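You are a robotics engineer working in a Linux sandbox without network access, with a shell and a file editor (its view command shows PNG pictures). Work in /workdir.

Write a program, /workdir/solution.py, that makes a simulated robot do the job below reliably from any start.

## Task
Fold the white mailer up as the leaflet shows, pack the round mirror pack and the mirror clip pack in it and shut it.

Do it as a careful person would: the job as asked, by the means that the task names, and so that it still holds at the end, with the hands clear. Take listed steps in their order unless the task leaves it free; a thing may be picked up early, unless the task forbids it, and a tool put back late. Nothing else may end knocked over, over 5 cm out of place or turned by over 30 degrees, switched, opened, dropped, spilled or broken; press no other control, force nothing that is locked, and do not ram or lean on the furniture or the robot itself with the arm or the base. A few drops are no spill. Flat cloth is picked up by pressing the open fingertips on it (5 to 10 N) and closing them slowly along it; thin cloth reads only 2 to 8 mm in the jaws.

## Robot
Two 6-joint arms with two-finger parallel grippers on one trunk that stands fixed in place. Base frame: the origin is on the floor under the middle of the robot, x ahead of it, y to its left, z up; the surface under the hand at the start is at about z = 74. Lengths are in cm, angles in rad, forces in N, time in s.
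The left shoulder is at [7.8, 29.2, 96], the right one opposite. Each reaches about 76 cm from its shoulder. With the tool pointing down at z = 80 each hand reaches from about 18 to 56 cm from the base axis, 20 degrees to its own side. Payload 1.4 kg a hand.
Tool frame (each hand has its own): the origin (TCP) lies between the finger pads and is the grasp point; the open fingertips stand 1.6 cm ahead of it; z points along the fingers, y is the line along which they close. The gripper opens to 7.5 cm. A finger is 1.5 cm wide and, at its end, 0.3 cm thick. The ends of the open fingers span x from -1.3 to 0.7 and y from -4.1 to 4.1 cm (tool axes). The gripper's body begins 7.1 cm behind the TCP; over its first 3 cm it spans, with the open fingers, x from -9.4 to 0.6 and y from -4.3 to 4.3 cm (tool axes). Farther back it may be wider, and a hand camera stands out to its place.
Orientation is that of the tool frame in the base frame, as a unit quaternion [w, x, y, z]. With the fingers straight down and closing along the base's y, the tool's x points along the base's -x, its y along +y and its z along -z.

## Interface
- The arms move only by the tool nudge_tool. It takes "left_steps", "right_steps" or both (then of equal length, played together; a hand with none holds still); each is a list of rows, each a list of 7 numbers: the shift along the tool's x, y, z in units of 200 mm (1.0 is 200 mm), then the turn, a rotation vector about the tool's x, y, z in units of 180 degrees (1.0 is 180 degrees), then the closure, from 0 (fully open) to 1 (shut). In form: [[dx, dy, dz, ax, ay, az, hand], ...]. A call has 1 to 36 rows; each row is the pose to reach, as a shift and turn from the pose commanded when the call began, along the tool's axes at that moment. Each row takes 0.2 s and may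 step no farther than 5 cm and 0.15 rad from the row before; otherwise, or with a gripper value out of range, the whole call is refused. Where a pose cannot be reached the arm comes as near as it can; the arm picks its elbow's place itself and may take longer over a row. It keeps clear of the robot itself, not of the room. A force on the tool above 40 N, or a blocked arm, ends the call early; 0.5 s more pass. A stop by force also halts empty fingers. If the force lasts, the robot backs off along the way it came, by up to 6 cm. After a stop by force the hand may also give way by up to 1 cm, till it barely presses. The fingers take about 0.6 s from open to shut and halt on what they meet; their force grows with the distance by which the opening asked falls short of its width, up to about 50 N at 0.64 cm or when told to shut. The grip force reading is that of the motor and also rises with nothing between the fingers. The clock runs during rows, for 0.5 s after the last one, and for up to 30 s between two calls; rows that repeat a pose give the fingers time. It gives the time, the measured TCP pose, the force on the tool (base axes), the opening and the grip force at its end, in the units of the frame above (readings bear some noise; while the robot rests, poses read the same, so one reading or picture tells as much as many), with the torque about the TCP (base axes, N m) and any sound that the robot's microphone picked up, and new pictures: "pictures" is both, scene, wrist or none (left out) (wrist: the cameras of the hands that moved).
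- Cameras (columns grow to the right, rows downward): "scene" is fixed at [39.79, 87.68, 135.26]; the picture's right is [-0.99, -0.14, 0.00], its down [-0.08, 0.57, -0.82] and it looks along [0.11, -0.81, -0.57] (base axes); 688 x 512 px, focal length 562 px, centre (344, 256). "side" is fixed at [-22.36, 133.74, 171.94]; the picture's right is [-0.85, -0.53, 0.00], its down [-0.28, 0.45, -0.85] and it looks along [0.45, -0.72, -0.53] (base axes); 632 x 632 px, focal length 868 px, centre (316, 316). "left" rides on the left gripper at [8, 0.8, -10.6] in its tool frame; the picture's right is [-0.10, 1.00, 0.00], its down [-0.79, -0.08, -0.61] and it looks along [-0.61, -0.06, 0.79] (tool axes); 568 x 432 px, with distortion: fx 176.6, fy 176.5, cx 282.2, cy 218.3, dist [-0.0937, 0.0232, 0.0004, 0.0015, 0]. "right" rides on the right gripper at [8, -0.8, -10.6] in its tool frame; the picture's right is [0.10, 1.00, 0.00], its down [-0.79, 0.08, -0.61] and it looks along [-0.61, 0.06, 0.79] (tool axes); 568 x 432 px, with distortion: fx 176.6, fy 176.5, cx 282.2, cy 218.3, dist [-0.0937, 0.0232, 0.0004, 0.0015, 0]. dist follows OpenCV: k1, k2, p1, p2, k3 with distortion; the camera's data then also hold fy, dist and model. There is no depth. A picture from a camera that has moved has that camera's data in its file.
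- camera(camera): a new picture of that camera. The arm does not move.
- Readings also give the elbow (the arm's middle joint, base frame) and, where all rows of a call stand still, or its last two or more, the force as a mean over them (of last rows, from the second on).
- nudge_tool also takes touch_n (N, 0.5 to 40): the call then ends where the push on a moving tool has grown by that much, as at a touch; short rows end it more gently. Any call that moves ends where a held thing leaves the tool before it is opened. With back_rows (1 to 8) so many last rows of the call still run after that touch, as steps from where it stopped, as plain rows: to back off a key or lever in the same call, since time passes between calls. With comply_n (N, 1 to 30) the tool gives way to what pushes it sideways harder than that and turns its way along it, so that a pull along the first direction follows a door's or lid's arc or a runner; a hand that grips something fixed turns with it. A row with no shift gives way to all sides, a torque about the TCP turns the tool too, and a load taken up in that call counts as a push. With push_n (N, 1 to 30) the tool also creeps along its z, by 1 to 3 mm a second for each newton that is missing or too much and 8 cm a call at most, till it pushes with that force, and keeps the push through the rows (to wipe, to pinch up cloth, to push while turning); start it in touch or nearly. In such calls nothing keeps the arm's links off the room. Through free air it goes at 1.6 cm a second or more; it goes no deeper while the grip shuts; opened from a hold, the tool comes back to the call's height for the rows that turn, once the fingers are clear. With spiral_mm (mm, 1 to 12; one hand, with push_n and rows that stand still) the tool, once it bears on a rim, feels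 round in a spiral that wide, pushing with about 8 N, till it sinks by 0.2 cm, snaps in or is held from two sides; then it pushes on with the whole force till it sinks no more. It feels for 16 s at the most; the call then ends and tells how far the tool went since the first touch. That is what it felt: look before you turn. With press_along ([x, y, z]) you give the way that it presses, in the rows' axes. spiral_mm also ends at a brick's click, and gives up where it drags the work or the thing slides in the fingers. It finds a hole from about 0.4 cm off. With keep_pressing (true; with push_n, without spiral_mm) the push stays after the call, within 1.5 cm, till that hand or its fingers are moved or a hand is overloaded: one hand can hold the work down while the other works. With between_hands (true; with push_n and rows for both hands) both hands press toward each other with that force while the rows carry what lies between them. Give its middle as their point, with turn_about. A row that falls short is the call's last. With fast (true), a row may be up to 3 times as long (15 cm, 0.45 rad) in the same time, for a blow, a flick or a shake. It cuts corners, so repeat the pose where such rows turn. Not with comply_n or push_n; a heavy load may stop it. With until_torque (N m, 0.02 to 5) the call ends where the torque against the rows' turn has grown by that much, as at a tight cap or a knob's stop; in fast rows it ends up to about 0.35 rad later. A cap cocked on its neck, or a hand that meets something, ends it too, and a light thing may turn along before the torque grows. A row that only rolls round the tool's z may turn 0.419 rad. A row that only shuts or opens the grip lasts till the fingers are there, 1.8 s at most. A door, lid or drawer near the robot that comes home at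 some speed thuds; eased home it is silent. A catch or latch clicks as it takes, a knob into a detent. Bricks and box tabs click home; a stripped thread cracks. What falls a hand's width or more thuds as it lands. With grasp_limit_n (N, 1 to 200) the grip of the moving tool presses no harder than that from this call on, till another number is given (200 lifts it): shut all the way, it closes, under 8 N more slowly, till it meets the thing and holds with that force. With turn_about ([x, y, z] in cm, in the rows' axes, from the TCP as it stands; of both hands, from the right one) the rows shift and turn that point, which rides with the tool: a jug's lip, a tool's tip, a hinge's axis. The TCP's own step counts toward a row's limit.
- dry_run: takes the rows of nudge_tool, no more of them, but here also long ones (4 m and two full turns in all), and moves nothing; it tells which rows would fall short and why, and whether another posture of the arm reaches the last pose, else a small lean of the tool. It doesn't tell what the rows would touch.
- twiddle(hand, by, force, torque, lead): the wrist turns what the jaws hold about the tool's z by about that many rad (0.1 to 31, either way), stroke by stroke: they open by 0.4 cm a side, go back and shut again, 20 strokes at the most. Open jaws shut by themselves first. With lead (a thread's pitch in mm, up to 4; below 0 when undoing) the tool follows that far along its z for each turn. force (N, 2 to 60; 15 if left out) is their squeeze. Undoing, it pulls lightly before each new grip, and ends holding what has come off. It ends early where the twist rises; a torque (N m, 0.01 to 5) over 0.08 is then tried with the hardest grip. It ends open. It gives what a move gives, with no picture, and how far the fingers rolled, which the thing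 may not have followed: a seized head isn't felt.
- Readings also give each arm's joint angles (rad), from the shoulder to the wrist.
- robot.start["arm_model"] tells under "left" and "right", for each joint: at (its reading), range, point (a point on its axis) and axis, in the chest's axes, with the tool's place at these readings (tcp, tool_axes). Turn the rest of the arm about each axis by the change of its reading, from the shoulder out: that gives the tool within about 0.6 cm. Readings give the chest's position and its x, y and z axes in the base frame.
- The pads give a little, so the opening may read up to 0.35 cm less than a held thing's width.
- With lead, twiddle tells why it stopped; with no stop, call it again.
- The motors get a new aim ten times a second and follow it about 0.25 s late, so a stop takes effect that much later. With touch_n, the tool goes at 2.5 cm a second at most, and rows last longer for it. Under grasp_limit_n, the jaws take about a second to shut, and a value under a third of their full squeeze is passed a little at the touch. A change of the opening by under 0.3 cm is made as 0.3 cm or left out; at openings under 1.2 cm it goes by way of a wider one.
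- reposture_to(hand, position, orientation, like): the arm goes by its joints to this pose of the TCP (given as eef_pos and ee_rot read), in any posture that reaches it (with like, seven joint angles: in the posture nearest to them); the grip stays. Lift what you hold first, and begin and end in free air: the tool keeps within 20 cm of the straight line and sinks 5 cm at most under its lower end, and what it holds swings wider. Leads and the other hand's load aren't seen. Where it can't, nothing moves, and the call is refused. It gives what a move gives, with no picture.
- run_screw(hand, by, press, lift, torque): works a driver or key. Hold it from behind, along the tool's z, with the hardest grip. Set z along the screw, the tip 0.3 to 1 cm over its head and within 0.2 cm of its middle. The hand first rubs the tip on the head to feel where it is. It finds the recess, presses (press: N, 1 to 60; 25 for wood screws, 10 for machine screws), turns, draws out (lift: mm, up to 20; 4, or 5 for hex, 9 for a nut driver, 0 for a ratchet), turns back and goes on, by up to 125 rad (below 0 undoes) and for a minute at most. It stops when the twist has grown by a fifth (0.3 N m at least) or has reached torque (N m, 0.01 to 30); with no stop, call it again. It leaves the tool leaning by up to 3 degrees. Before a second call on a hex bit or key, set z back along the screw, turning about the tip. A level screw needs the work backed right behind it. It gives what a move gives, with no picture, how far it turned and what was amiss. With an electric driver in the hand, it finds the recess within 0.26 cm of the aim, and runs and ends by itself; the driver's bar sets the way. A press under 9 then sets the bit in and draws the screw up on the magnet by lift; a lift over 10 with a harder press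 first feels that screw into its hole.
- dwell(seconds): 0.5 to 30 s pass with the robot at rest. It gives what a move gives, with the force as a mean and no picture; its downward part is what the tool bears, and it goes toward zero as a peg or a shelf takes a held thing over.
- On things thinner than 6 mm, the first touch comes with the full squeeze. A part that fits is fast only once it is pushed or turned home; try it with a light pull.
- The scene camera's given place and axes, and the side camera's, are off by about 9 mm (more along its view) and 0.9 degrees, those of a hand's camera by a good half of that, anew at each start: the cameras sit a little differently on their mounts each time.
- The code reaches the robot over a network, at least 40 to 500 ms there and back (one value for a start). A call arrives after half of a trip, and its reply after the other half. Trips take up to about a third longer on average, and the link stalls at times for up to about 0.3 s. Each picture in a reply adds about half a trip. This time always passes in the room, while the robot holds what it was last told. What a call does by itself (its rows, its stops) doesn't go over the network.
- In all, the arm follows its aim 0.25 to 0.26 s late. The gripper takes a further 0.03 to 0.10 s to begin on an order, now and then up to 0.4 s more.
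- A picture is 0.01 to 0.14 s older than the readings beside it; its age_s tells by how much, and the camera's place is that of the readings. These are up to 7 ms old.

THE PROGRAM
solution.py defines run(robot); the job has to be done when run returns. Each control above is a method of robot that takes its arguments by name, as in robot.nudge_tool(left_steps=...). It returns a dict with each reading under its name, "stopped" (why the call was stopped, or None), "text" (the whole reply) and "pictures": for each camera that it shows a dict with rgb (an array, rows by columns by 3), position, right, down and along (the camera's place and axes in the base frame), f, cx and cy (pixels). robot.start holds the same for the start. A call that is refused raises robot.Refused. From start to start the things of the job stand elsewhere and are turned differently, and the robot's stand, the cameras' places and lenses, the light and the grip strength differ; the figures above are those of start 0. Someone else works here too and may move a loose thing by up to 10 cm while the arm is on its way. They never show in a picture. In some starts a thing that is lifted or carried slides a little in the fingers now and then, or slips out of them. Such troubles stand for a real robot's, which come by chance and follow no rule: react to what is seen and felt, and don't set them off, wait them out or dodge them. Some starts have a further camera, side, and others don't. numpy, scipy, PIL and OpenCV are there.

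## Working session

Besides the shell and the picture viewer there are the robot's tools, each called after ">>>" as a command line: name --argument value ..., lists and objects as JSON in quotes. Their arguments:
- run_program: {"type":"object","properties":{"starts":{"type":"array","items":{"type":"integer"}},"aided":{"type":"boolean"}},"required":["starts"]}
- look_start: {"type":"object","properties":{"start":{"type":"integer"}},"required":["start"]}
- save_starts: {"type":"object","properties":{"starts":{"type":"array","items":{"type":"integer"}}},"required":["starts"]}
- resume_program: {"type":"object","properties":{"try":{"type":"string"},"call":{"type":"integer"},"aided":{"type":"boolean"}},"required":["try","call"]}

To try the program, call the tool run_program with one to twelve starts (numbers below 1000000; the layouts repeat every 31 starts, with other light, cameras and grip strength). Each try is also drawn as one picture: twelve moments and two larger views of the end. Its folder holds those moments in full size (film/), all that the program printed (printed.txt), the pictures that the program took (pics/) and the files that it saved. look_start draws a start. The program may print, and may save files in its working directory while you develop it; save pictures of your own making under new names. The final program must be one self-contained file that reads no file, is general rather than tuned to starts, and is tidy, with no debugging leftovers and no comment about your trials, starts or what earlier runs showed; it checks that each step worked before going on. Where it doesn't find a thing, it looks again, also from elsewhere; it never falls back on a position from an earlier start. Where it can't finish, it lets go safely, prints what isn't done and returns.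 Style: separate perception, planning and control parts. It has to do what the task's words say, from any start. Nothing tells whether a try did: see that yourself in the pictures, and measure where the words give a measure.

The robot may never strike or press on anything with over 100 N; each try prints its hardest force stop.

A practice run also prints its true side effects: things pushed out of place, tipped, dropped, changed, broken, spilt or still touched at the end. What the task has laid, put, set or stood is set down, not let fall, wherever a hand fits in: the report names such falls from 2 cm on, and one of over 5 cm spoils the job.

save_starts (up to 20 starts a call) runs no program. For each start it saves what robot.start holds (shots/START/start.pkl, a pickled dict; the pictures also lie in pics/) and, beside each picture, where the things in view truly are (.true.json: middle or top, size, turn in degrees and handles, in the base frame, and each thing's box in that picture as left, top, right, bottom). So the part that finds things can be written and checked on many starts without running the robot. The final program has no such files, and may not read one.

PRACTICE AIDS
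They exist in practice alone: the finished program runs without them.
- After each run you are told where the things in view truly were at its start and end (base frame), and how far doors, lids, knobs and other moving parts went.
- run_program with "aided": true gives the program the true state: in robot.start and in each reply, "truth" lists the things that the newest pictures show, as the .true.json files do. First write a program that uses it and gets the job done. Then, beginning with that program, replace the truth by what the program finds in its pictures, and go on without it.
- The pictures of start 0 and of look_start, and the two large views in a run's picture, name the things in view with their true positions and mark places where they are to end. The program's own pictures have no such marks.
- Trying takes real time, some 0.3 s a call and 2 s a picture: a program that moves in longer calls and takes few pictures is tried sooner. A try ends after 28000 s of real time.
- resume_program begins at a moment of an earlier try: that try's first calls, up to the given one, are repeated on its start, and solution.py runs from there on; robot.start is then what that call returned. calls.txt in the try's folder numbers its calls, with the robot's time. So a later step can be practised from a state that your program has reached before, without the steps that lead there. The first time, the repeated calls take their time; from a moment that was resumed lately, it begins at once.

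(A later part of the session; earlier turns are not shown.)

>>> run_program --starts '[139,140,141,142,143,144,145,146,147,148]'

```text
start 139: the program ran to its end; ended at 1446 s after 452 calls; force stops 0; side effects: none; picture: runs/143_start139/film.png
truly, at the start (base frame, cm): white mailer middle [38.0, 7.3, 74.1], turned -79.0 degrees; round mirror pack middle [40.7, 36.6, 75.0], turned 49.0 degrees; white mailer inside top [38.4, 7.4, 74.3], turned -79.0 degrees; mirror clip pack middle [38.1, -23.8, 75.0], turned 177.0 degrees; white mailer right front ear middle [31.0, -7.9, 74.1], turned to -0.0 degrees (shut 90.0, open 0.0); white mailer right wall top middle [41.5, -10.3, 74.1], turned to 0.0 degrees (shut 90.0, open 0.0); white mailer right outer wall middle [40.8, -6.6, 74.1], turned to 0.0 degrees (shut 90.0, open 0.0); white mailer right inner wall middle [42.2, -13.8, 74.1], turned to 0.0 degrees (shut 90.0, open 0.0); white mailer front wall middle [28.2, 5.3, 74.1], turned to 0.0 degrees (shut 90.0, open 0.0); white mailer right back ear middle [50.3, -4.0, 74.1], turned to 0.0 degrees (shut 90.0, open 0.0); white mailer back wall middle [47.9, 9.2, 74.1], turned to -0.0 degrees (shut 90.0, open 0.0); white mailer left inner wall middle [33.8, 28.4, 74.1], turned to 0.0 degrees (shut 90.0, open 0.0); checked cloth middle [59.3, 57.5, 76.1], its own corners [[70.7, 59.9, 74.1], [63.0, 49.9, 74.1], [55.0, 56.3, 77.1], [57.7, 70.7, 74.1]], 27% lying open; white mailer right lid wing middle [60.0, -0.8, 74.1], turned to 0.0 degrees (shut 90.0, open 0.0); white mailer left front ear middle [25.7, 18.6, 74.1], turned to -0.0 degrees (shut 90.0, open 0.0); white mailer left wall top middle [34.6, 24.8, 74.1], turned to 0.0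 degrees (shut 90.0, open 0.0)
truly, at the end (base frame, cm): white mailer middle [39.2, -3.1, 74.1], turned -2.0 degrees; round mirror pack middle [34.5, -2.7, 75.3], turned 90.0 degrees; white mailer inside top [39.2, -2.7, 74.3], turned -2.0 degrees; mirror clip pack middle [42.4, -2.9, 75.3], turned -4.0 degrees; white mailer front wall middle [38.9, -9.8, 77.5], turned to 89.2 degrees (shut 90.0, open 0.0); white mailer tuck flap middle [39.0, -9.5, 77.4], turned to 88.7 degrees (shut 90.0, open 0.0); white mailer back wall middle [39.4, 3.5, 77.5], turned to 91.1 degrees (shut 90.0, open 0.0); white mailer left front ear middle [28.5, -6.5, 77.4], turned to 89.6 degrees (shut 90.0, open 0.0); white mailer left back ear middle [28.8, 0.8, 77.3], turned to 89.6 degrees (shut 90.0, open 0.0); white mailer left wall top middle [28.6, -2.8, 80.9], turned to 90.0 degrees (shut 90.0, open 0.0); white mailer lid middle [39.2, -3.1, 80.6], turned to 90.9 degrees (shut 90.0, open 0.0); white mailer left lid wing middle [30.0, -2.8, 78.2], turned to 102.7 degrees (shut 90.0, open 0.0); white mailer left inner wall middle [29.0, -2.8, 77.5], turned to 89.4 degrees (shut 90.0, open 0.0); white mailer left outer wall middle [28.3, -2.8, 77.5], turned to 89.6 degrees (shut 90.0, open 0.0); white mailer right front ear middle [49.5, -7.1, 77.4], turned to 89.6 degrees (shut 90.0, open 0.0); white mailer right wall top middle [49.7, -3.5, 80.8], turned to 90.6 degrees (shut 90.0, open 0.0)
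truly, parts that move: white mailer right front ear turns from 90 (shut) to 0 (open) degrees: -0 at the start, -69.7 to 136.5 on the way, 89.6 at the end; white mailer right wall top turns from 90 (shut) to 0 (open) degrees: 0 at the start, -1.3 to 99.6 on the way, 90.6 at the end; white mailer right outer wall turns from 90 (shut) to 0 (open) degrees: 0 at the start, -0.1 to 90.4 on the way, 89.6 at the end; white mailer right inner wall turns from 90 (shut) to 0 (open) degrees: 0 at the start, -0.1 to 108.1 on the way, 88.8 at the end; white mailer front wall turns from 90 (shut) to 0 (open) degrees: 0 at the start, 0 to 158.5 on the way, 89.2 at the end; white mailer right back ear turns from 90 (shut) to 0 (open) degrees: 0 at the start, -74 to 139.7 on the way, 89.6 at the end; white mailer back wall turns from 90 (shut) to 0 (open) degrees: -0 at the start, -0.1 to 159.9 on the way, 91.1 at the end; white mailer left inner wall turns from 90 (shut) to 0 (open) degrees: 0 at the start, -0.1 to 108.7 on the way, 89.4 at the end
Trouble with moving the round mirror pack aside: the round mirror pack is not in the jaws, which are 0.0 cm apart
The mailer is folded, packed and shut.

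start 140: the program ran to its end; ended at 1468 s after 438 calls; force stops 0; side effects: none; picture: runs/143_start140/film.png
truly, at the start (base frame, cm): white mailer middle [41.7, 3.5, 74.1], turned -52.0 degrees; round mirror pack middle [36.0, 37.4, 75.0], turned -166.0 degrees; white mailer inside top [42.0, 3.7, 74.3], turned -52.0 degrees; mirror clip pack middle [35.3, -31.6, 75.0], turned -171.0 degrees; white mailer left wall top middle [30.8, 17.7, 74.1], turned to 0.0 degrees (shut 90.0, open 0.0); white mailer left outer wall middle [33.1, 14.7, 74.1], turned to 0.0 degrees (shut 90.0, open 0.0); white mailer left inner wall middle [28.6, 20.5, 74.1], turned to 0.0 degrees (shut 90.0, open 0.0); white mailer left back ear middle [41.3, 20.2, 74.1], turned to 0.0 degrees (shut 90.0, open 0.0); white mailer left front ear middle [25.7, 8.2, 74.1], turned to -0.0 degrees (shut 90.0, open 0.0); white mailer front wall middle [33.8, -2.6, 74.1], turned to 0.0 degrees (shut 90.0, open 0.0); white mailer right front ear middle [42.1, -13.2, 74.1], turned to -0.0 degrees (shut 90.0, open 0.0); white mailer left lid wing middle [50.1, 25.4, 74.1], turned to 0.0 degrees (shut 90.0, open 0.0); white mailer back wall middle [49.7, 9.6, 74.1], turned to -0.0 degrees (shut 90.0, open 0.0); white mailer right outer wall middle [50.4, -7.8, 74.1], turned to 0.0 degrees (shut 90.0, open 0.0); white mailer lid middle [57.4, 15.6, 74.1], turned to 0.0 degrees (shut 90.0, open 0.0); white mailer right wall top middle [52.6, -10.7, 74.1], turned to 0.0 degrees (shut 90.0, open 0.0)
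truly, at the end (base frame, cm): white mailer middle [39.5, -3.4, 74.1], turned 1.0 degrees; round mirror pack middle [35.1, -3.1, 75.3], turned -177.0 degrees; white mailer inside top [39.5, -3.0, 74.3], turned 1.0 degrees; mirror clip pack middle [42.6, -2.9, 75.3], turned 0.0 degrees; white mailer front wall middle [39.6, -10.1, 77.5], turned to 89.2 degrees (shut 90.0, open 0.0); white mailer tuck flap middle [39.6, -9.8, 77.4], turned to 88.7 degrees (shut 90.0, open 0.0); white mailer back wall middle [39.4, 3.2, 77.5], turned to 91.1 degrees (shut 90.0, open 0.0); white mailer left front ear middle [29.0, -7.2, 77.4], turned to 89.6 degrees (shut 90.0, open 0.0); white mailer left wall top middle [29.0, -3.5, 80.9], turned to 88.3 degrees (shut 90.0, open 0.0); white mailer left back ear middle [28.9, 0.0, 77.3], turned to 89.6 degrees (shut 90.0, open 0.0); white mailer lid middle [39.5, -3.3, 80.6], turned to 90.9 degrees (shut 90.0, open 0.0); white mailer left lid wing middle [30.3, -3.5, 78.1], turned to 101.3 degrees (shut 90.0, open 0.0); white mailer left inner wall middle [29.3, -3.5, 77.6], turned to 91.1 degrees (shut 90.0, open 0.0); white mailer left outer wall middle [28.6, -3.6, 77.5], turned to 89.6 degrees (shut 90.0, open 0.0); white mailer right front ear middle [50.1, -6.9, 77.4], turned to 89.6 degrees (shut 90.0, open 0.0); white mailer right wall top middle [50.0, -3.2, 80.9], turned to 88.9 degrees (shut 90.0, open 0.0)
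truly, parts that move: white mailer left wall top turns from 90 (shut) to 0 (open) degrees: 0 at the start, -0.8 to 99.3 on the way, 88.3 at the end; white mailer left outer wall turns from 90 (shut) to 0 (open) degrees: 0 at the start, -0.1 to 90.7 on the way, 89.6 at the end; white mailer left inner wall turns from 90 (shut) to 0 (open) degrees: 0 at the start, 0 to 109.1 on the way, 91.1 at the end; white mailer left back ear turns from 90 (shut) to 0 (open) degrees: 0 at the start, -73.8 to 140.1 on the way, 89.6 at the end; white mailer left front ear turns from 90 (shut) to 0 (open) degrees: -0 at the start, -70.3 to 139.6 on the way, 89.6 at the end; white mailer front wall turns from 90 (shut) to 0 (open) degrees: 0 at the start, 0 to 158.7 on the way, 89.2 at the end; white mailer right front ear turns from 90 (shut) to 0 (open) degrees: -0 at the start, -70.3 to 139.6 on the way, 89.6 at the end; white mailer left lid wing turns from 90 (shut) to 0 (open) degrees: 0 at the start, 0 to 172 on the way, 101.3 at the end
The mailer is folded, packed and shut.

start 141: the program ran to its end; ended at 1391 s after 437 calls; force stops 0; side effects: none; picture: runs/143_start141/film.png
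truly, at the start (base frame, cm): white mailer middle [42.9, 14.7, 74.1], turned -59.0 degrees; round mirror pack middle [45.7, 49.8, 75.0], turned -68.0 degrees; white mailer inside top [43.3, 14.9, 74.3], turned -59.0 degrees; mirror clip pack middle [44.6, -16.2, 75.0], turned -125.0 degrees; white mailer right front ear middle [41.5, -2.0, 74.1], turned to -0.0 degrees (shut 90.0, open 0.0); white mailer front wall middle [34.4, 9.5, 74.1], turned to 0.0 degrees (shut 90.0, open 0.0); white mailer right outer wall middle [50.3, 2.5, 74.1], turned to 0.0 degrees (shut 90.0, open 0.0); white mailer left front ear middle [27.5, 21.1, 74.1], turned to -0.0 degrees (shut 90.0, open 0.0); white mailer right wall top middle [52.2, -0.7, 74.1], turned to 0.0 degrees (shut 90.0, open 0.0); white mailer left inner wall middle [31.8, 33.1, 74.1], turned to 0.0 degrees (shut 90.0, open 0.0); white mailer right inner wall middle [54.1, -3.8, 74.1], turned to 0.0 degrees (shut 90.0, open 0.0); white mailer left wall top middle [33.7, 30.0, 74.1], turned to 0.0 degrees (shut 90.0, open 0.0); white mailer left outer wall middle [35.6, 26.8, 74.1], turned to 0.0 degrees (shut 90.0, open 0.0); white mailer right back ear middle [58.4, 8.2, 74.1], turned to 0.0 degrees (shut 90.0, open 0.0); white mailer back wall middle [51.5, 19.8, 74.1], turned to -0.0 degrees (shut 90.0, open 0.0); white mailer left back ear middle [44.4, 31.3, 74.1], turned to 0.0 degrees (shut 90.0, open 0.0)
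truly, at the end (base frame, cm): white mailer middle [39.3, -2.5, 74.1], turned 0.0 degrees; round mirror pack middle [35.0, -2.4, 75.3], turned 2.0 degrees; white mailer inside top [39.3, -2.1, 74.3], turned 0.0 degrees; mirror clip pack middle [42.5, -2.1, 75.3], turned -1.0 degrees; white mailer front wall middle [39.4, -9.2, 77.5], turned to 89.2 degrees (shut 90.0, open 0.0); white mailer tuck flap middle [39.4, -8.9, 77.4], turned to 88.7 degrees (shut 90.0, open 0.0); white mailer back wall middle [39.3, 4.1, 77.5], turned to 91.1 degrees (shut 90.0, open 0.0); white mailer left front ear middle [28.9, -6.2, 77.4], turned to 89.6 degrees (shut 90.0, open 0.0); white mailer left back ear middle [28.8, 1.1, 77.3], turned to 89.6 degrees (shut 90.0, open 0.0); white mailer left wall top middle [28.8, -2.5, 80.9], turned to 88.0 degrees (shut 90.0, open 0.0); white mailer lid middle [39.3, -2.4, 80.6], turned to 90.9 degrees (shut 90.0, open 0.0); white mailer left lid wing middle [30.1, -2.5, 78.1], turned to 101.3 degrees (shut 90.0, open 0.0); white mailer left inner wall middle [29.2, -2.5, 77.6], turned to 91.4 degrees (shut 90.0, open 0.0); white mailer left outer wall middle [28.5, -2.5, 77.5], turned to 89.6 degrees (shut 90.0, open 0.0); white mailer right front ear middle [49.9, -6.1, 77.4], turned to 89.6 degrees (shut 90.0, open 0.0); white mailer right wall top middle [49.9, -2.4, 80.9], turned to 88.8 degrees (shut 90.0, open 0.0)
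truly, parts that move: white mailer right front ear turns from 90 (shut) to 0 (open) degrees: -0 at the start, -68.6 to 135 on the way, 89.6 at the end; white mailer front wall turns from 90 (shut) to 0 (open) degrees: 0 at the start, 0 to 158.2 on the way, 89.2 at the end; white mailer right outer wall turns from 90 (shut) to 0 (open) degrees: 0 at the start, -0.1 to 90.4 on the way, 89.6 at the end; white mailer left front ear turns from 90 (shut) to 0 (open) degrees: -0 at the start, -68.6 to 143.7 on the way, 89.6 at the end; white mailer right wall top turns from 90 (shut) to 0 (open) degrees: 0 at the start, -1.4 to 99.6 on the way, 88.8 at the end; white mailer left inner wall turns from 90 (shut) to 0 (open) degrees: 0 at the start, -0.1 to 111.3 on the way, 91.4 at the end; white mailer right inner wall turns from 90 (shut) to 0 (open) degrees: 0 at the start, -0.1 to 107.4 on the way, 90.6 at the end; white mailer left wall top turns from 90 (shut) to 0 (open) degrees: 0 at the start, -0.8 to 92.9 on the way, 88 at the end
The mailer is folded, packed and shut.

start 142: the program ran to its end; ended at 1690 s after 504 calls; force stops 0; side effects: none; picture: runs/143_start142/film.png
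truly, at the start (base frame, cm): white mailer middle [32.0, 18.3, 74.1], turned -117.0 degrees; round mirror pack middle [40.3, 47.7, 75.0], turned 113.0 degrees; white mailer inside top [32.4, 18.1, 74.3], turned -117.0 degrees; mirror clip pack middle [36.0, -16.9, 75.0], turned 120.0 degrees; white mailer right wall top middle [23.8, 2.4, 74.1], turned to 0.0 degrees (shut 90.0, open 0.0); white mailer right outer wall middle [25.5, 5.6, 74.1], turned to 0.0 degrees (shut 90.0, open 0.0); white mailer right inner wall middle [22.2, -0.9, 74.1], turned to 0.0 degrees (shut 90.0, open 0.0); white mailer right back ear middle [34.6, 1.8, 74.1], turned to 0.0 degrees (shut 90.0, open 0.0); white mailer right front ear middle [17.1, 10.8, 74.1], turned to -0.0 degrees (shut 90.0, open 0.0); white mailer right lid wing middle [44.2, -1.7, 74.1], turned to 0.0 degrees (shut 90.0, open 0.0); white mailer back wall middle [40.9, 13.7, 74.1], turned to -0.0 degrees (shut 90.0, open 0.0); white mailer front wall middle [23.2, 22.8, 74.1], turned to 0.0 degrees (shut 90.0, open 0.0); white mailer lid middle [49.7, 9.2, 74.1], turned to 0.0 degrees (shut 90.0, open 0.0); white mailer left front ear middle [29.4, 34.8, 74.1], turned to -0.0 degrees (shut 90.0, open 0.0); white mailer left back ear middle [47.0, 25.7, 74.1], turned to 0.0 degrees (shut 90.0, open 0.0); white mailer tuck flap middle [58.1, 4.8, 74.1], turned to -0.0 degrees (shut 90.0, open 0.0)
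truly, at the end (base frame, cm): white mailer middle [40.1, -3.2, 74.1], turned 0.0 degrees; round mirror pack middle [35.6, -2.9, 75.3], turned 92.0 degrees; mirror clip pack middle [43.1, -3.0, 75.3], turned 179.0 degrees; white mailer back wall middle [40.1, 3.4, 77.5], turned to 90.5 degrees (shut 90.0, open 0.0); white mailer front wall middle [40.2, -9.9, 77.5], turned to 89.4 degrees (shut 90.0, open 0.0); white mailer tuck flap middle [40.2, -9.5, 77.4], turned to 88.1 degrees (shut 90.0, open 0.0); white mailer left back ear middle [29.6, 0.4, 77.3], turned to 89.6 degrees (shut 90.0, open 0.0); white mailer left front ear middle [29.6, -6.9, 77.4], turned to 89.6 degrees (shut 90.0, open 0.0); white mailer left wall top middle [29.6, -3.2, 80.9], turned to 88.8 degrees (shut 90.0, open 0.0); white mailer lid middle [40.1, -3.1, 80.6], turned to 91.5 degrees (shut 90.0, open 0.0); white mailer left lid wing middle [31.0, -3.2, 78.2], turned to 102.9 degrees (shut 90.0, open 0.0); white mailer left inner wall middle [30.0, -3.2, 77.6], turned to 90.6 degrees (shut 90.0, open 0.0); white mailer left outer wall middle [29.3, -3.2, 77.5], turned to 89.6 degrees (shut 90.0, open 0.0); white mailer right back ear middle [50.6, 0.5, 77.3], turned to 89.6 degrees (shut 90.0, open 0.0); white mailer right wall top middle [50.7, -3.1, 80.9], turned to 90.0 degrees (shut 90.0, open 0.0); white mailer right lid wing middle [49.4, -3.1, 78.1], turned to 99.6 degrees (shut 90.0, open 0.0)
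truly, parts that move: white mailer right wall top turns from 90 (shut) to 0 (open) degrees: 0 at the start, -1.4 to 99.6 on the way, 90 at the end; white mailer right outer wall turns from 90 (shut) to 0 (open) degrees: 0 at the start, -0.1 to 90.4 on the way, 89.6 at the end; white mailer right inner wall turns from 90 (shut) to 0 (open) degrees: 0 at the start, -0.1 to 106.6 on the way, 89.4 at the end; white mailer right back ear turns from 90 (shut) to 0 (open) degrees: 0 at the start, -73.7 to 139 on the way, 89.6 at the end; white mailer right front ear turns from 90 (shut) to 0 (open) degrees: -0 at the start, -69 to 137.6 on the way, 89.6 at the end; white mailer right lid wing turns from 90 (shut) to 0 (open) degrees: 0 at the start, -2 to 166.8 on the way, 99.6 at the end; white mailer back wall turns from 90 (shut) to 0 (open) degrees: -0 at the start, -0.1 to 159.8 on the way, 90.5 at the end; white mailer front wall turns from 90 (shut) to 0 (open) degrees: 0 at the start, 0 to 158.3 on the way, 89.4 at the end
Trouble with moving the round mirror pack aside: the round mirror pack is not in the jaws, which are 0.0 cm apart
Trouble with packing the round mirror pack: stopped in row 6 (left hand): the held thing left the tool
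The mailer is folded, packed and shut.

start 143: the program ran to its end; ended at 1364 s after 416 calls; force stops 0; side effects: none; picture: runs/143_start143/film.png
truly, at the start (base frame, cm): white mailer middle [43.1, 15.4, 74.1], turned -99.0 degrees; round mirror pack middle [46.7, 51.3, 75.0], turned 85.0 degrees; white mailer inside top [43.5, 15.4, 74.3], turned -99.0 degrees; mirror clip pack middle [50.6, -23.0, 75.0], turned 53.0 degrees; white mailer left front ear middle [35.3, 30.3, 74.1], turned to -0.0 degrees (shut 90.0, open 0.0); white mailer left inner wall middle [46.3, 36.7, 74.1], turned to 0.0 degrees (shut 90.0, open 0.0); white mailer left wall top middle [45.7, 33.1, 74.1], turned to 0.0 degrees (shut 90.0, open 0.0); white mailer right inner wall middle [39.8, -5.8, 74.1], turned to 0.0 degrees (shut 90.0, open 0.0); white mailer left outer wall middle [45.2, 29.5, 74.1], turned to 0.0 degrees (shut 90.0, open 0.0); white mailer right wall top middle [40.4, -2.2, 74.1], turned to 0.0 degrees (shut 90.0, open 0.0); white mailer front wall middle [33.2, 16.9, 74.1], turned to 0.0 degrees (shut 90.0, open 0.0)
truly, at the end (base frame, cm): white mailer middle [38.5, -3.9, 74.1], turned -3.0 degrees; round mirror pack middle [33.9, -3.3, 75.3], turned 89.0 degrees; white mailer inside top [38.6, -3.5, 74.3], turned -3.0 degrees; mirror clip pack middle [41.5, -3.8, 75.3], turned 175.0 degrees; white mailer front wall middle [38.2, -10.6, 77.5], turned to 89.3 degrees (shut 90.0, open 0.0); white mailer tuck flap middle [38.2, -10.3, 77.4], turned to 88.7 degrees (shut 90.0, open 0.0); white mailer back wall middle [38.9, 2.6, 77.5], turned to 91.1 degrees (shut 90.0, open 0.0); white mailer left front ear middle [27.8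, -7.0, 77.4], turned to 89.6 degrees (shut 90.0, open 0.0); white mailer left wall top middle [28.0, -3.4, 80.9], turned to 89.5 degrees (shut 90.0, open 0.0); white mailer left back ear middle [28.2, 0.2, 77.3], turned to 89.6 degrees (shut 90.0, open 0.0); white mailer lid middle [38.5, -3.9, 80.6], turned to 91.0 degrees (shut 90.0, open 0.0); white mailer left lid wing middle [29.3, -3.4, 78.1], turned to 99.4 degrees (shut 90.0, open 0.0); white mailer left inner wall middle [28.4, -3.4, 77.6], turned to 89.8 degrees (shut 90.0, open 0.0); white mailer left outer wall middle [27.7, -3.3, 77.5], turned to 89.6 degrees (shut 90.0, open 0.0); white mailer right front ear middle [48.8, -8.2, 77.4], turned to 89.6 degrees (shut 90.0, open 0.0); white mailer right wall top middle [49.0, -4.5, 80.9], turned to 89.7 degrees (shut 90.0, open 0.0)
truly, parts that move: white mailer left front ear turns from 90 (shut) to 0 (open) degrees: -0 at the start, -70.6 to 141.2 on the way, 89.6 at the end; white mailer left inner wall turns from 90 (shut) to 0 (open) degrees: 0 at the start, 0 to 108.5 on the way, 89.8 at the end; white mailer left wall top turns from 90 (shut) to 0 (open) degrees: 0 at the start, -0.9 to 98.4 on the way, 89.5 at the end; white mailer right inner wall turns from 90 (shut) to 0 (open) degrees: 0 at the start, -0.1 to 109.8 on the way, 89.6 at the end; white mailer left outer wall turns from 90 (shut) to 0 (open) degrees: 0 at the start, -0.3 to 90.7 on the way, 89.6 at the end; white mailer right wall top turns from 90 (shut) to 0 (open) degrees: 0 at the start, 0 to 99.7 on the way, 89.7 at the end; white mailer front wall turns from 90 (shut) to 0 (open) degrees: 0 at the start, 0 to 158.8 on the way, 89.3 at the end; white mailer left back ear turns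 from 90 (shut) to 0 (open) degrees: 0 at the start, -71.1 to 142.8 on the way, 89.6 at the end
The mailer is folded, packed and shut.

start 144: the program ran to its end; ended at 1349 s after 434 calls; force stops 0; side effects: none; picture: runs/143_start144/film.png
truly, at the start (base frame, cm): white mailer middle [39.7, 22.3, 74.1], turned -55.0 degrees; round mirror pack middle [35.0, 51.2, 75.0], turned -180.0 degrees; white mailer inside top [40.0, 22.6, 74.3], turned -55.0 degrees; mirror clip pack middle [43.4, -19.6, 75.0], turned -35.0 degrees; white mailer left front ear middle [23.8, 27.6, 74.1], turned to -0.0 degrees (shut 90.0, open 0.0); white mailer left outer wall middle [31.4, 33.9, 74.1], turned to 0.0 degrees (shut 90.0, open 0.0); white mailer left wall top middle [29.3, 36.9, 74.1], turned to 0.0 degrees (shut 90.0, open 0.0); white mailer left inner wall middle [27.2, 39.9, 74.1], turned to 0.0 degrees (shut 90.0, open 0.0); white mailer front wall middle [31.5, 16.5, 74.1], turned to 0.0 degrees (shut 90.0, open 0.0); white mailer left back ear middle [39.9, 39.0, 74.1], turned to 0.0 degrees (shut 90.0, open 0.0); white mailer back wall middle [47.8, 28.1, 74.1], turned to -0.0 degrees (shut 90.0, open 0.0); white mailer right front ear middle [39.4, 5.6, 74.1], turned to -0.0 degrees (shut 90.0, open 0.0); white mailer left lid wing middle [48.9, 43.9, 74.1], turned to 0.0 degrees (shut 90.0, open 0.0); white mailer right outer wall middle [47.9, 10.7, 74.1], turned to 0.0 degrees (shut 90.0, open 0.0); white mailer lid middle [55.8, 33.8, 74.1], turned to 0.0 degrees (shut 90.0, open 0.0); white mailer right back ear middle [55.5, 17.0, 74.1], turned to 0.0 degrees (shut 90.0, open 0.0)
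truly, at the end (base frame, cm): white mailer middle [37.5, -4.1, 74.1], turned -3.0 degrees; round mirror pack middle [33.1, -3.3, 75.3], turned 178.0 degrees; white mailer inside top [37.5, -3.7, 74.3], turned -3.0 degrees; mirror clip pack middle [40.6, -3.9, 75.3], turned 175.0 degrees; white mailer front wall middle [37.2, -10.7, 77.5], turned to 89.3 degrees (shut 90.0, open 0.0); white mailer tuck flap middle [37.2, -10.4, 77.4], turned to 88.5 degrees (shut 90.0, open 0.0); white mailer back wall middle [37.8, 2.5, 77.5], turned to 90.9 degrees (shut 90.0, open 0.0); white mailer left front ear middle [26.8, -7.2, 77.4], turned to 89.6 degrees (shut 90.0, open 0.0); white mailer left wall top middle [27.0, -3.5, 80.9], turned to 89.9 degrees (shut 90.0, open 0.0); white mailer left back ear middle [27.2, 0.1, 77.3], turned to 89.6 degrees (shut 90.0, open 0.0); white mailer lid middle [37.5, -4.0, 80.6], turned to 91.1 degrees (shut 90.0, open 0.0); white mailer left lid wing middle [28.3, -3.6, 78.1], turned to 101.5 degrees (shut 90.0, open 0.0); white mailer left inner wall middle [27.4, -3.5, 77.6], turned to 89.5 degrees (shut 90.0, open 0.0); white mailer left outer wall middle [26.7, -3.5, 77.5], turned to 89.6 degrees (shut 90.0, open 0.0); white mailer right front ear middle [47.8, -8.3, 77.4], turned to 89.6 degrees (shut 90.0, open 0.0); white mailer right wall top middle [48.0, -4.6, 80.8], turned to 92.3 degrees (shut 90.0, open 0.0)
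truly, parts that move: white mailer left front ear turns from 90 (shut) to 0 (open) degrees: -0 at the start, -60.2 to 141 on the way, 89.6 at the end; white mailer left outer wall turns from 90 (shut) to 0 (open) degrees: 0 at the start, -0.1 to 90.8 on the way, 89.6 at the end; white mailer left wall top turns from 90 (shut) to 0 (open) degrees: 0 at the start, -0.8 to 99.5 on the way, 89.9 at the end; white mailer left inner wall turns from 90 (shut) to 0 (open) degrees: 0 at the start, -0.1 to 108.6 on the way, 89.5 at the end; white mailer front wall turns from 90 (shut) to 0 (open) degrees: 0 at the start, 0 to 155.5 on the way, 89.3 at the end; white mailer left back ear turns from 90 (shut) to 0 (open) degrees: 0 at the start, -71.7 to 144.1 on the way, 89.6 at the end; white mailer back wall turns from 90 (shut) to 0 (open) degrees: -0 at the start, -0.1 to 159.1 on the way, 90.9 at the end; white mailer right front ear turns from 90 (shut) to 0 (open) degrees: -0 at the start, -60.2 to 137.2 on the way, 89.6 at the end
The mailer is folded, packed and shut.

start 145: the program ran to its end; ended at 1546 s after 464 calls; force stops 0; side effects: none; picture: runs/143_start145/film.png
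truly, at the start (base frame, cm): white mailer middle [39.9, 0.7, 74.1], turned -54.0 degrees; round mirror pack middle [47.2, 42.7, 75.0], turned 45.0 degrees; white mailer inside top [40.2, 1.0, 74.3], turned -54.0 degrees; mirror clip pack middle [39.9, -26.3, 75.0], turned 87.0 degrees; white mailer left back ear middle [40.0, 17.5, 74.1], turned to 0.0 degrees (shut 90.0, open 0.0); white mailer front wall middle [31.8, -5.1, 74.1], turned to 0.0 degrees (shut 90.0, open 0.0); white mailer left wall top middle [29.4, 15.2, 74.1], turned to 0.0 degrees (shut 90.0, open 0.0); white mailer left outer wall middle [31.6, 12.2, 74.1], turned to 0.0 degrees (shut 90.0, open 0.0); white mailer left inner wall middle [27.3, 18.2, 74.1], turned to 0.0 degrees (shut 90.0, open 0.0); white mailer right front ear middle [39.8, -16.0, 74.1], turned to -0.0 degrees (shut 90.0, open 0.0); white mailer left lid wing middle [48.9, 22.4, 74.1], turned to 0.0 degrees (shut 90.0, open 0.0); white mailer left front ear middle [24.0, 5.9, 74.1], turned to -0.0 degrees (shut 90.0, open 0.0); white mailer right outer wall middle [48.2, -10.7, 74.1], turned to 0.0 degrees (shut 90.0, open 0.0); white mailer back wall middle [48.0, 6.6, 74.1], turned to -0.0 degrees (shut 90.0, open 0.0); white mailer right wall top middle [50.4, -13.7, 74.1], turned to 0.0 degrees (shut 90.0, open 0.0); white mailer right inner wall middle [52.5, -16.7, 74.1], turned to 0.0 degrees (shut 90.0, open 0.0)
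truly, at the end (base frame, cm): white mailer middle [37.9, -3.6, 74.1], turned -2.0 degrees; round mirror pack middle [33.4, -3.4, 75.3], turned 91.0 degrees; mirror clip pack middle [41.1, -3.8, 75.3], turned 176.0 degrees; white mailer front wall middle [37.7, -10.2, 77.5], turned to 89.3 degrees (shut 90.0, open 0.0); white mailer tuck flap middle [37.7, -9.9, 77.4], turned to 88.5 degrees (shut 90.0, open 0.0); white mailer back wall middle [38.1, 3.0, 77.5], turned to 91.0 degrees (shut 90.0, open 0.0); white mailer left front ear middle [27.3, -6.9, 77.4], turned to 89.6 degrees (shut 90.0, open 0.0); white mailer left back ear middle [27.5, 0.4, 77.3], turned to 89.6 degrees (shut 90.0, open 0.0); white mailer left wall top middle [27.4, -3.2, 80.9], turned to 88.5 degrees (shut 90.0, open 0.0); white mailer lid middle [37.9, -3.5, 80.6], turned to 91.1 degrees (shut 90.0, open 0.0); white mailer left lid wing middle [28.8, -3.3, 78.2], turned to 102.0 degrees (shut 90.0, open 0.0); white mailer left inner wall middle [27.8, -3.2, 77.6], turned to 90.9 degrees (shut 90.0, open 0.0); white mailer left outer wall middle [27.1, -3.2, 77.5], turned to 89.6 degrees (shut 90.0, open 0.0); white mailer right wall top middle [48.5, -3.9, 80.9], turned to 89.6 degrees (shut 90.0, open 0.0); white mailer right lid wing middle [47.1, -3.8, 78.2], turned to 102.7 degrees (shut 90.0, open 0.0); white mailer right back ear middle [48.6, -0.3, 77.3], turned to 89.6 degrees (shut 90.0, open 0.0)
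truly, parts that move: white mailer left back ear turns from 90 (shut) to 0 (open) degrees: 0 at the start, -73.5 to 141.1 on the way, 89.6 at the end; white mailer front wall turns from 90 (shut) to 0 (open) degrees: 0 at the start, 0 to 158.6 on the way, 89.3 at the end; white mailer left wall top turns from 90 (shut) to 0 (open) degrees: 0 at the start, -0.7 to 97.7 on the way, 88.5 at the end; white mailer left outer wall turns from 90 (shut) to 0 (open) degrees: 0 at the start, -0.1 to 90.4 on the way, 89.6 at the end; white mailer left inner wall turns from 90 (shut) to 0 (open) degrees: 0 at the start, 0 to 108.8 on the way, 90.9 at the end; white mailer right front ear turns from 90 (shut) to 0 (open) degrees: -0 at the start, -70.2 to 140.6 on the way, 89.6 at the end; white mailer left lid wing turns from 90 (shut) to 0 (open) degrees: 0 at the start, 0 to 170.5 on the way, 102 at the end; white mailer left front ear turns from 90 (shut) to 0 (open) degrees: -0 at the start, -70.2 to 139.3 on the way, 89.6 at the end
The mailer is folded, packed and shut.

start 146: the program ran to its end; ended at 1541 s after 454 calls; force stops 0; side effects: none; picture: runs/143_start146/film.png
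truly, at the start (base frame, cm): white mailer middle [36.6, 13.0, 74.1], turned -94.0 degrees; round mirror pack middle [38.8, 43.8, 75.0], turned 37.0 degrees; white mailer inside top [37.0, 13.0, 74.3], turned -94.0 degrees; mirror clip pack middle [37.9, -20.8, 75.0], turned -90.0 degrees; white mailer right front ear middle [25.8, 0.3, 74.1], turned to -0.0 degrees (shut 90.0, open 0.0); white mailer right wall top middle [35.4, -4.8, 74.1], turned to 0.0 degrees (shut 90.0, open 0.0); white mailer right outer wall middle [35.6, -1.1, 74.1], turned to 0.0 degrees (shut 90.0, open 0.0); white mailer right inner wall middle [35.1, -8.4, 74.1], turned to 0.0 degrees (shut 90.0, open 0.0); white mailer left front ear middle [27.7, 27.2, 74.1], turned to -0.0 degrees (shut 90.0, open 0.0); white mailer front wall middle [26.7, 13.7, 74.1], turned to 0.0 degrees (shut 90.0, open 0.0); white mailer left outer wall middle [37.6, 27.2, 74.1], turned to 0.0 degrees (shut 90.0, open 0.0); white mailer left wall top middle [37.9, 30.9, 74.1], turned to 0.0 degrees (shut 90.0, open 0.0); white mailer right back ear middle [45.5, -1.1, 74.1], turned to 0.0 degrees (shut 90.0, open 0.0); white mailer left inner wall middle [38.2, 34.5, 74.1], turned to 0.0 degrees (shut 90.0, open 0.0); white mailer left back ear middle [47.4, 25.8, 74.1], turned to 0.0 degrees (shut 90.0, open 0.0); white mailer back wall middle [46.6, 12.3, 74.1], turned to -0.0 degrees (shut 90.0, open 0.0)
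truly, at the end (base frame, cm): white mailer middle [39.0, -3.5, 74.1], turned -4.0 degrees; round mirror pack middle [34.0, -2.7, 75.3], turned -3.0 degrees; white mailer inside top [39.0, -3.1, 74.3], turned -4.0 degrees; mirror clip pack middle [41.4, -3.3, 75.3], turned -5.0 degrees; white mailer front wall middle [38.5, -10.2, 77.5], turned to 89.3 degrees (shut 90.0, open 0.0); white mailer tuck flap middle [38.5, -9.9, 77.4], turned to 88.7 degrees (shut 90.0, open 0.0); white mailer back wall middle [39.5, 3.0, 77.5], turned to 91.1 degrees (shut 90.0, open 0.0); white mailer left back ear middle [28.7, 0.8, 77.3], turned to 89.6 degrees (shut 90.0, open 0.0); white mailer left front ear middle [28.2, -6.4, 77.4], turned to 89.6 degrees (shut 90.0, open 0.0); white mailer left wall top middle [28.5, -2.8, 80.9], turned to 87.5 degrees (shut 90.0, open 0.0); white mailer lid middle [39.0, -3.5, 80.6], turned to 90.9 degrees (shut 90.0, open 0.0); white mailer left lid wing middle [29.8, -2.9, 78.1], turned to 101.6 degrees (shut 90.0, open 0.0); white mailer left inner wall middle [28.9, -2.8, 77.6], turned to 91.8 degrees (shut 90.0, open 0.0); white mailer left outer wall middle [28.1, -2.7, 77.5], turned to 89.6 degrees (shut 90.0, open 0.0); white mailer right front ear middle [49.2, -8.0, 77.4], turned to 89.6 degrees (shut 90.0, open 0.0); white mailer right wall top middle [49.5, -4.3, 80.9], turned to 88.7 degrees (shut 90.0, open 0.0)
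truly, parts that move: white mailer right front ear turns from 90 (shut) to 0 (open) degrees: -0 at the start, -67.4 to 136.8 on the way, 89.6 at the end; white mailer right wall top turns from 90 (shut) to 0 (open) degrees: 0 at the start, -1.3 to 99.6 on the way, 88.7 at the end; white mailer right outer wall turns from 90 (shut) to 0 (open) degrees: 0 at the start, -0.1 to 90.4 on the way, 89.6 at the end; white mailer right inner wall turns from 90 (shut) to 0 (open) degrees: 0 at the start, -0.1 to 106.4 on the way, 90.6 at the end; white mailer left front ear turns from 90 (shut) to 0 (open) degrees: -0 at the start, -67.4 to 142.8 on the way, 89.6 at the end; white mailer front wall turns from 90 (shut) to 0 (open) degrees: 0 at the start, 0 to 157.8 on the way, 89.3 at the end; white mailer left outer wall turns from 90 (shut) to 0 (open) degrees: 0 at the start, -0.1 to 90.5 on the way, 89.6 at the end; white mailer left wall top turns from 90 (shut) to 0 (open) degrees: 0 at the start, -0.9 to 99.4 on the way, 87.5 at the end
The mailer is folded, packed and shut.

start 147: the program ran to its end; ended at 1390 s after 439 calls; force stops 0; side effects: none; picture: runs/143_start147/film.png
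truly, at the start (base frame, cm): white mailer middle [42.6, 5.4, 74.1], turned -71.0 degrees; round mirror pack middle [43.8, 41.3, 75.0], turned 140.0 degrees; white mailer inside top [43.0, 5.5, 74.3], turned -71.0 degrees; mirror clip pack middle [39.6, -24.6, 75.0], turned 102.0 degrees; white mailer right front ear middle [37.7, -10.6, 74.1], turned to -0.0 degrees (shut 90.0, open 0.0); white mailer front wall middle [33.2, 2.1, 74.1], turned to 0.0 degrees (shut 90.0, open 0.0); white mailer right outer wall middle [47.3, -8.0, 74.1], turned to 0.0 degrees (shut 90.0, open 0.0); white mailer right wall top middle [48.5, -11.5, 74.1], turned to 0.0 degrees (shut 90.0, open 0.0); white mailer right inner wall middle [49.7, -14.9, 74.1], turned to 0.0 degrees (shut 90.0, open 0.0); white mailer left front ear middle [28.8, 14.9, 74.1], turned to -0.0 degrees (shut 90.0, open 0.0); white mailer right back ear middle [56.4, -4.1, 74.1], turned to 0.0 degrees (shut 90.0, open 0.0); white mailer back wall middle [52.1, 8.7, 74.1], turned to -0.0 degrees (shut 90.0, open 0.0); white mailer left inner wall middle [35.5, 25.7, 74.1], turned to 0.0 degrees (shut 90.0, open 0.0); white mailer left outer wall middle [37.9, 18.8, 74.1], turned to 0.0 degrees (shut 90.0, open 0.0); white mailer left wall top middle [36.7, 22.3, 74.1], turned to 0.0 degrees (shut 90.0, open 0.0); white mailer left back ear middle [47.5, 21.4, 74.1], turned to 0.0 degrees (shut 90.0, open 0.0)
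truly, at the end (base frame, cm): white mailer middle [38.2, -3.9, 74.1], turned 0.0 degrees; round mirror pack middle [33.8, -3.5, 75.3], turned -179.0 degrees; white mailer inside top [38.2, -3.5, 74.3], turned 0.0 degrees; mirror clip pack middle [41.3, -3.9, 75.3], turned 177.0 degrees; white mailer front wall middle [38.2, -10.6, 77.5], turned to 89.2 degrees (shut 90.0, open 0.0); white mailer tuck flap middle [38.2, -10.3, 77.4], turned to 88.7 degrees (shut 90.0, open 0.0); white mailer left front ear middle [27.7, -7.5, 77.4], turned to 89.6 degrees (shut 90.0, open 0.0); white mailer back wall middle [38.3, 2.7, 77.5], turned to 91.1 degrees (shut 90.0, open 0.0); white mailer left wall top middle [27.7, -3.8, 80.9], turned to 88.4 degrees (shut 90.0, open 0.0); white mailer left back ear middle [27.7, -0.2, 77.3], turned to 89.6 degrees (shut 90.0, open 0.0); white mailer lid middle [38.2, -3.8, 80.6], turned to 90.9 degrees (shut 90.0, open 0.0); white mailer left lid wing middle [28.7, -3.8, 78.1], turned to 94.3 degrees (shut 90.0, open 0.0); white mailer left inner wall middle [28.1, -3.8, 77.6], turned to 91.0 degrees (shut 90.0, open 0.0); white mailer left outer wall middle [27.4, -3.8, 77.5], turned to 89.6 degrees (shut 90.0, open 0.0); white mailer right front ear middle [48.7, -7.6, 77.4], turned to 89.6 degrees (shut 90.0, open 0.0); white mailer right wall top middle [48.7, -3.9, 80.9], turned to 89.5 degrees (shut 90.0, open 0.0)
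truly, parts that move: white mailer right front ear turns from 90 (shut) to 0 (open) degrees: -0 at the start, -70.4 to 137.9 on the way, 89.6 at the end; white mailer front wall turns from 90 (shut) to 0 (open) degrees: 0 at the start, 0 to 158.7 on the way, 89.2 at the end; white mailer right outer wall turns from 90 (shut) to 0 (open) degrees: 0 at the start, -0.1 to 90.4 on the way, 89.6 at the end; white mailer right wall top turns from 90 (shut) to 0 (open) degrees: 0 at the start, -1.3 to 99.6 on the way, 89.5 at the end; white mailer right inner wall turns from 90 (shut) to 0 (open) degrees: 0 at the start, -0.1 to 106.8 on the way, 89.9 at the end; white mailer left front ear turns from 90 (shut) to 0 (open) degrees: -0 at the start, -70.4 to 141.1 on the way, 89.6 at the end; white mailer right back ear turns from 90 (shut) to 0 (open) degrees: 0 at the start, -72.6 to 139 on the way, 89.6 at the end; white mailer back wall turns from 90 (shut) to 0 (open) degrees: -0 at the start, -0.1 to 159.4 on the way, 91.1 at the end
Trouble with folding the right wing: stopped in row 1 (right hand): the held thing left the tool
The mailer is folded, packed and shut.

start 148: the program ran to its end; ended at 1468 s after 472 calls; force stops 0; side effects: none; picture: runs/143_start148/film.png
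truly, at the start (base frame, cm): white mailer middle [40.2, 17.1, 74.1], turned -118.0 degrees; round mirror pack middle [43.7, 48.1, 75.0], turned -50.0 degrees; white mailer inside top [40.6, 16.9, 74.3], turned -118.0 degrees; mirror clip pack middle [45.1, -18.7, 75.0], turned -120.0 degrees; white mailer right inner wall middle [30.0, -1.8, 74.1], turned to 0.0 degrees (shut 90.0, open 0.0); white mailer right wall top middle [31.7, 1.4, 74.1], turned to 0.0 degrees (shut 90.0, open 0.0); white mailer right outer wall middle [33.5, 4.6, 74.1], turned to 0.0 degrees (shut 90.0, open 0.0); white mailer right front ear middle [25.1, 9.9, 74.1], turned to -0.0 degrees (shut 90.0, open 0.0); white mailer right back ear middle [42.5, 0.5, 74.1], turned to 0.0 degrees (shut 90.0, open 0.0); white mailer right lid wing middle [52.0, -3.1, 74.1], turned to 0.0 degrees (shut 90.0, open 0.0); white mailer front wall middle [31.4, 21.8, 74.1], turned to 0.0 degrees (shut 90.0, open 0.0); white mailer back wall middle [49.0, 12.4, 74.1], turned to -0.0 degrees (shut 90.0, open 0.0); white mailer left front ear middle [37.9, 33.7, 74.1], turned to -0.0 degrees (shut 90.0, open 0.0); white mailer lid middle [57.7, 7.7, 74.1], turned to 0.0 degrees (shut 90.0, open 0.0); white mailer left inner wall middle [50.4, 36.0, 74.1], turned to 0.0 degrees (shut 90.0, open 0.0); white mailer left wall top middle [48.7, 32.9, 74.1], turned to 0.0 degrees (shut 90.0, open 0.0)
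truly, at the end (base frame, cm): white mailer middle [38.6, -2.5, 74.1], turned -2.0 degrees; round mirror pack middle [33.7, -2.3, 75.3], turned -89.0 degrees; white mailer inside top [38.6, -2.1, 74.3], turned -2.0 degrees; mirror clip pack middle [41.6, -2.4, 75.3], turned -3.0 degrees; white mailer front wall middle [38.4, -9.2, 77.5], turned to 89.2 degrees (shut 90.0, open 0.0); white mailer tuck flap middle [38.4, -8.9, 77.4], turned to 88.7 degrees (shut 90.0, open 0.0); white mailer back wall middle [38.8, 4.0, 77.5], turned to 91.1 degrees (shut 90.0, open 0.0); white mailer left front ear middle [28.0, -5.9, 77.4], turned to 89.6 degrees (shut 90.0, open 0.0); white mailer left back ear middle [28.2, 1.3, 77.3], turned to 89.6 degrees (shut 90.0, open 0.0); white mailer left wall top middle [28.1, -2.3, 80.9], turned to 89.5 degrees (shut 90.0, open 0.0); white mailer lid middle [38.6, -2.5, 80.6], turned to 90.9 degrees (shut 90.0, open 0.0); white mailer left lid wing middle [29.4, -2.3, 78.2], turned to 102.8 degrees (shut 90.0, open 0.0); white mailer left inner wall middle [28.4, -2.3, 77.6], turned to 89.9 degrees (shut 90.0, open 0.0); white mailer left outer wall middle [27.7, -2.2, 77.5], turned to 89.6 degrees (shut 90.0, open 0.0); white mailer right front ear middle [49.0, -6.5, 77.4], turned to 89.6 degrees (shut 90.0, open 0.0); white mailer right wall top middle [49.1, -2.8, 80.9], turned to 89.1 degrees (shut 90.0, open 0.0)
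truly, parts that move: white mailer right inner wall turns from 90 (shut) to 0 (open) degrees: 0 at the start, -0.2 to 108.3 on the way, 90.3 at the end; white mailer right wall top turns from 90 (shut) to 0 (open) degrees: 0 at the start, -1.1 to 99.6 on the way, 89.1 at the end; white mailer right outer wall turns from 90 (shut) to 0 (open) degrees: 0 at the start, -0.1 to 90.4 on the way, 89.6 at the end; white mailer right front ear turns from 90 (shut) to 0 (open) degrees: -0 at the start, -71.2 to 139.6 on the way, 89.6 at the end; white mailer right back ear turns from 90 (shut) to 0 (open) degrees: 0 at the start, -72.4 to 140.9 on the way, 89.6 at the end; white mailer right lid wing turns from 90 (shut) to 0 (open) degrees: 0 at the start, -3.3 to 171.3 on the way, 98.3 at the end; white mailer front wall turns from 90 (shut) to 0 (open) degrees: 0 at the start, 0 to 159 on the way, 89.2 at the end; white mailer back wall turns from 90 (shut) to 0 (open) degrees: -0 at the start, -0.2 to 159.4 on the way, 91.1 at the end
Trouble with moving the mirror clip pack aside: stopped in row 7 (right hand): the held thing left the tool
Trouble with moving the mirror clip pack aside: stopped in row 10 (right hand): the held thing left the tool
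The mailer is folded, packed and shut.
```

```bash
cd /workdir && cmp solution.py v_142.py && sed -n 1,27p solution.py && sed -n 2037,2190p solution.py
```

```text
"""Folds a mailer from its flat blank, packs the two mirror packs in it and shuts it.

Lengths are in cm, forces in N, torques in N m and angles in degrees (arm joints in rad).
The mailer's frame has its origin on the table under the middle of its floor, x toward the lid,
y to the left and z up. The parts of this file: geometry, models, perception, planning, control
and the job itself.
"""
import re
from collections import Counter, namedtuple
from copy import copy
from dataclasses import dataclass, field, replace

import cv2
import numpy as np
from scipy.ndimage import map_coordinates, maximum_filter1d
from scipy.optimize import least_squares
from scipy.spatial.transform import Rotation


class Trouble(Exception):
    """A motion was cut short or could not be made; the step may be tried again."""


class GiveUp(Exception):
    """The job cannot be finished."""


    def calibrate_on(self, blank):
        """Tells whether the arms' errors and the blank's place could be found."""
        sightings = self.calibration_tour(blank)
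        if len(sightings) < len(CALIBRATION_TOUR) + 3:
            return False
        self.mailer, misses = calibrate({name: hand.arm for name, hand in self.motion.hands.items()}, sightings, blank)
        return max(misses[-1], np.percentile(misses, 75)) < 0.5

    def calibration_tour(self, blank):
        """Each hand looks at the flat blank from several poses; a last look shows whether it has stayed put."""
        sightings = []
        centre = planar(*np.clip(blank.frame[:2, 3], (36, -2), (39, 5)), 0, self.table)
        for name, tour in (('left', CALIBRATION_TOUR), ('right', CALIBRATION_TOUR), ('left', CALIBRATION_TOUR[:1])):
            work = Work(self.motion, centre, name == 'right')
            for waypoint in tour:
                if work.reaches('left', [waypoint]):
                    work.move(waypoint, hold=3)
                    camera = sight_blank(self.motion.view(name), blank)
                    if camera is not None:
                        sightings.append((name, self.motion.hands[name].q, camera))
            self.on_table(name).move(ASIDE)
        return sightings

    # ---- The packs -----------------------------------------------------------------------------

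    def side_for(self, pack):
        y = self.packs[pack][1, 3]
        return 'left' if y > 8 else 'right' if y < -8 else pack.hand

    def see_pack(self, pack, views):
        sighting = find_pack(views, pack, self.mailer)
        if sighting is not None:
            self.packs[pack] = sighting.frame
        return sighting is not None

    def search_pack(self, pack, tries=0):
        """Looks from one pose after another; each new try begins with another one."""
        for side in (pack.hand, OTHER[pack.hand]):
            for waypoint in SEARCH_TOUR[tries:] + SEARCH_TOUR[:tries]:
                self.on_table(side).move(waypoint, hold=2)
                found = self.see_pack(pack, [self.motion.view(side)])
                if found:
                    break
            self.on_table(side).move(ASIDE)
            if found:
                return
        raise GiveUp(f'the {pack.name} was not found')

    def take(self, pack):
        """Hovers over a pack until it is seen where it was expected, and grasps it.

        Gives the side, the pack's yaw as the jaws hold it and the tool's axes, as that side sees them."""
        for higher in (0, 0, 3, 6):
            side = self.side_for(pack)
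            work, before = self.on_table(side), self.packs[pack]
            p, yaw, R = choose_grasp(work, pack, before)
            work.move([hovering(p, R).but(0, 0, 5), hovering(p, R).but(0, 0, higher)], hold=2)
            if not self.see_pack(pack, [self.motion.view(side)]):
                work.move(by(0, 0, 6))
                self.search_pack(pack)
            elif gap(before, self.packs[pack])[0] < 1.5:
                p, yaw, R = choose_grasp(work, pack, self.packs[pack])
                work.move(hovering(p, R))
                grasp_pack(work, pack, p, R)
                return side, yaw, R
        raise Trouble(f'the {pack.name} is not seen where it was expected')

    def carry(self, pack, goal, height):
        """Brings a pack to a frame and looks at it there."""
        side, yaw, R = self.take(pack)
        work = self.on_table(side)
        seat = work.local(goal)
        carry_pack(work, pack, seat[:3, 3], turn(UP, wrap(heading_of(seat) + 70, 180) - 70 - yaw) @ R, height)
        self.packs[pack] = goal
        view = self.motion.view(side)
        locate_camera(view, self.mailer, (10, 6, 4, 3, 3), (0.015, 0.3))
        seen = self.see_pack(pack, [view])
        work.move([by(0, 0, 5), ASIDE])
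        if not seen:
            self.search_pack(pack)

    def park(self, pack, taken):
        side = self.side_for(pack)
        self.on_table(side).move(ASIDE, hold=2)
        ground = free_ground([self.motion.view(side)], self.table, self.edge)
        spot = parking_spot(ground, taken, self.packs[pack][:2, 3], self.motion.hands[side].arm.points[1])
        if spot is None:
            raise Trouble(f'there is no free place for the {pack.name}')
        self.carry(pack, planar(*spot, -20 * SIGN[side], self.table), 2)

    def make_room(self):
        """Moves the packs out of the area in which the mailer will be folded."""
        stations = plan_stations(self.edge)
        stops = [stations[name].frame(self.table) for name in ('back', 'front', 'tray')]
        taken = work_area([self.mailer.frame] + stops)
        wider = cv2.dilate(taken.astype(np.uint8), np.ones((7, 7), np.uint8)) > 0
        for pack in PACKS:
            name = f'moving the {pack.name} aside'
            self.search_pack(pack)
            while taken[cell_of(self.packs[pack][:2, 3])]:
                if not self.attempt(name, lambda: self.park(pack, wider)):
                    self.search_pack(pack, self.tries[name] - 1)

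    def pack(self):
        for pack in PACKS:
            name, set_down = f'packing the {pack.name}', False
            while not (set_down and is_packed(pack, self.packs[pack], self.mailer, self.tries[name])):
                self.bring_to('tray')
                self.search_pack(pack, max(0, self.tries[name] - 1))
                self.on_table(OTHER[self.side_for(pack)]).move(ASIDE)
                seat = self.mailer.frame @ planar(*PACK_SEATS[pack.name], 90, CARD)
                set_down = self.attempt(name, lambda: self.carry(pack, seat, 10))
                self.look()

    # ---- The mailer ----------------------------------------------------------------------------

    def bring_to(self, name):
        station = plan_stations(self.edge)[name]
        frame = station.frame(self.table)
        while not station.holds(self.mailer):
            if self.mailer['front'] > 60:
                self.on_table('right').move(ASIDE)
                self.attempt(f'moving the mailer for {name}', lambda: tow(self.at_mailer(), frame))
            else:
                self.attempt(f'moving the mailer for {name}', lambda: drag(self.at_mailer(), self.mailer, frame))
            self.mailer = Mailer(frame, self.mailer.angles)
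            self.look()
        self.tries[f'moving the mailer for {name}'] = 0

    def work_through(self, steps):
        """Does the first step that the mailer's state calls for and looks again, until none is left."""
        self.look()
        while (step := next(steps(), None)) is not None:
            self.bring_to(step.station)
            again, clicks = self.tries[step.name], self.motion.clicks
            work, mailer = self.at_mailer(step.side), self.mailer.for_side(step.side)
            ran_through = self.attempt(step.name, lambda: step.skill(work, mailer, again))
            closing = step.name.startswith('closing')
            if closing and self.motion.clicks > clicks:
                self.latched.add(step.side)
            self.look(for_side(step.outcome, step.side))
            # A click between two calls goes unheard: a wall that stays shut through a second press is fast, too.
            if closing and ran_through and is_closed(mailer) and is_closed(self.mailer.for_side(step.side)):
                self.latched.add(step.side)

    def fold_tray(self):
        self.work_through(lambda: tray_steps(self.mailer, self.edge, self.latched, self.tries))

    def shut(self):
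        self.work_through(lambda: lid_steps(self.mailer))


def run(robot):
    Job(robot).run()
```

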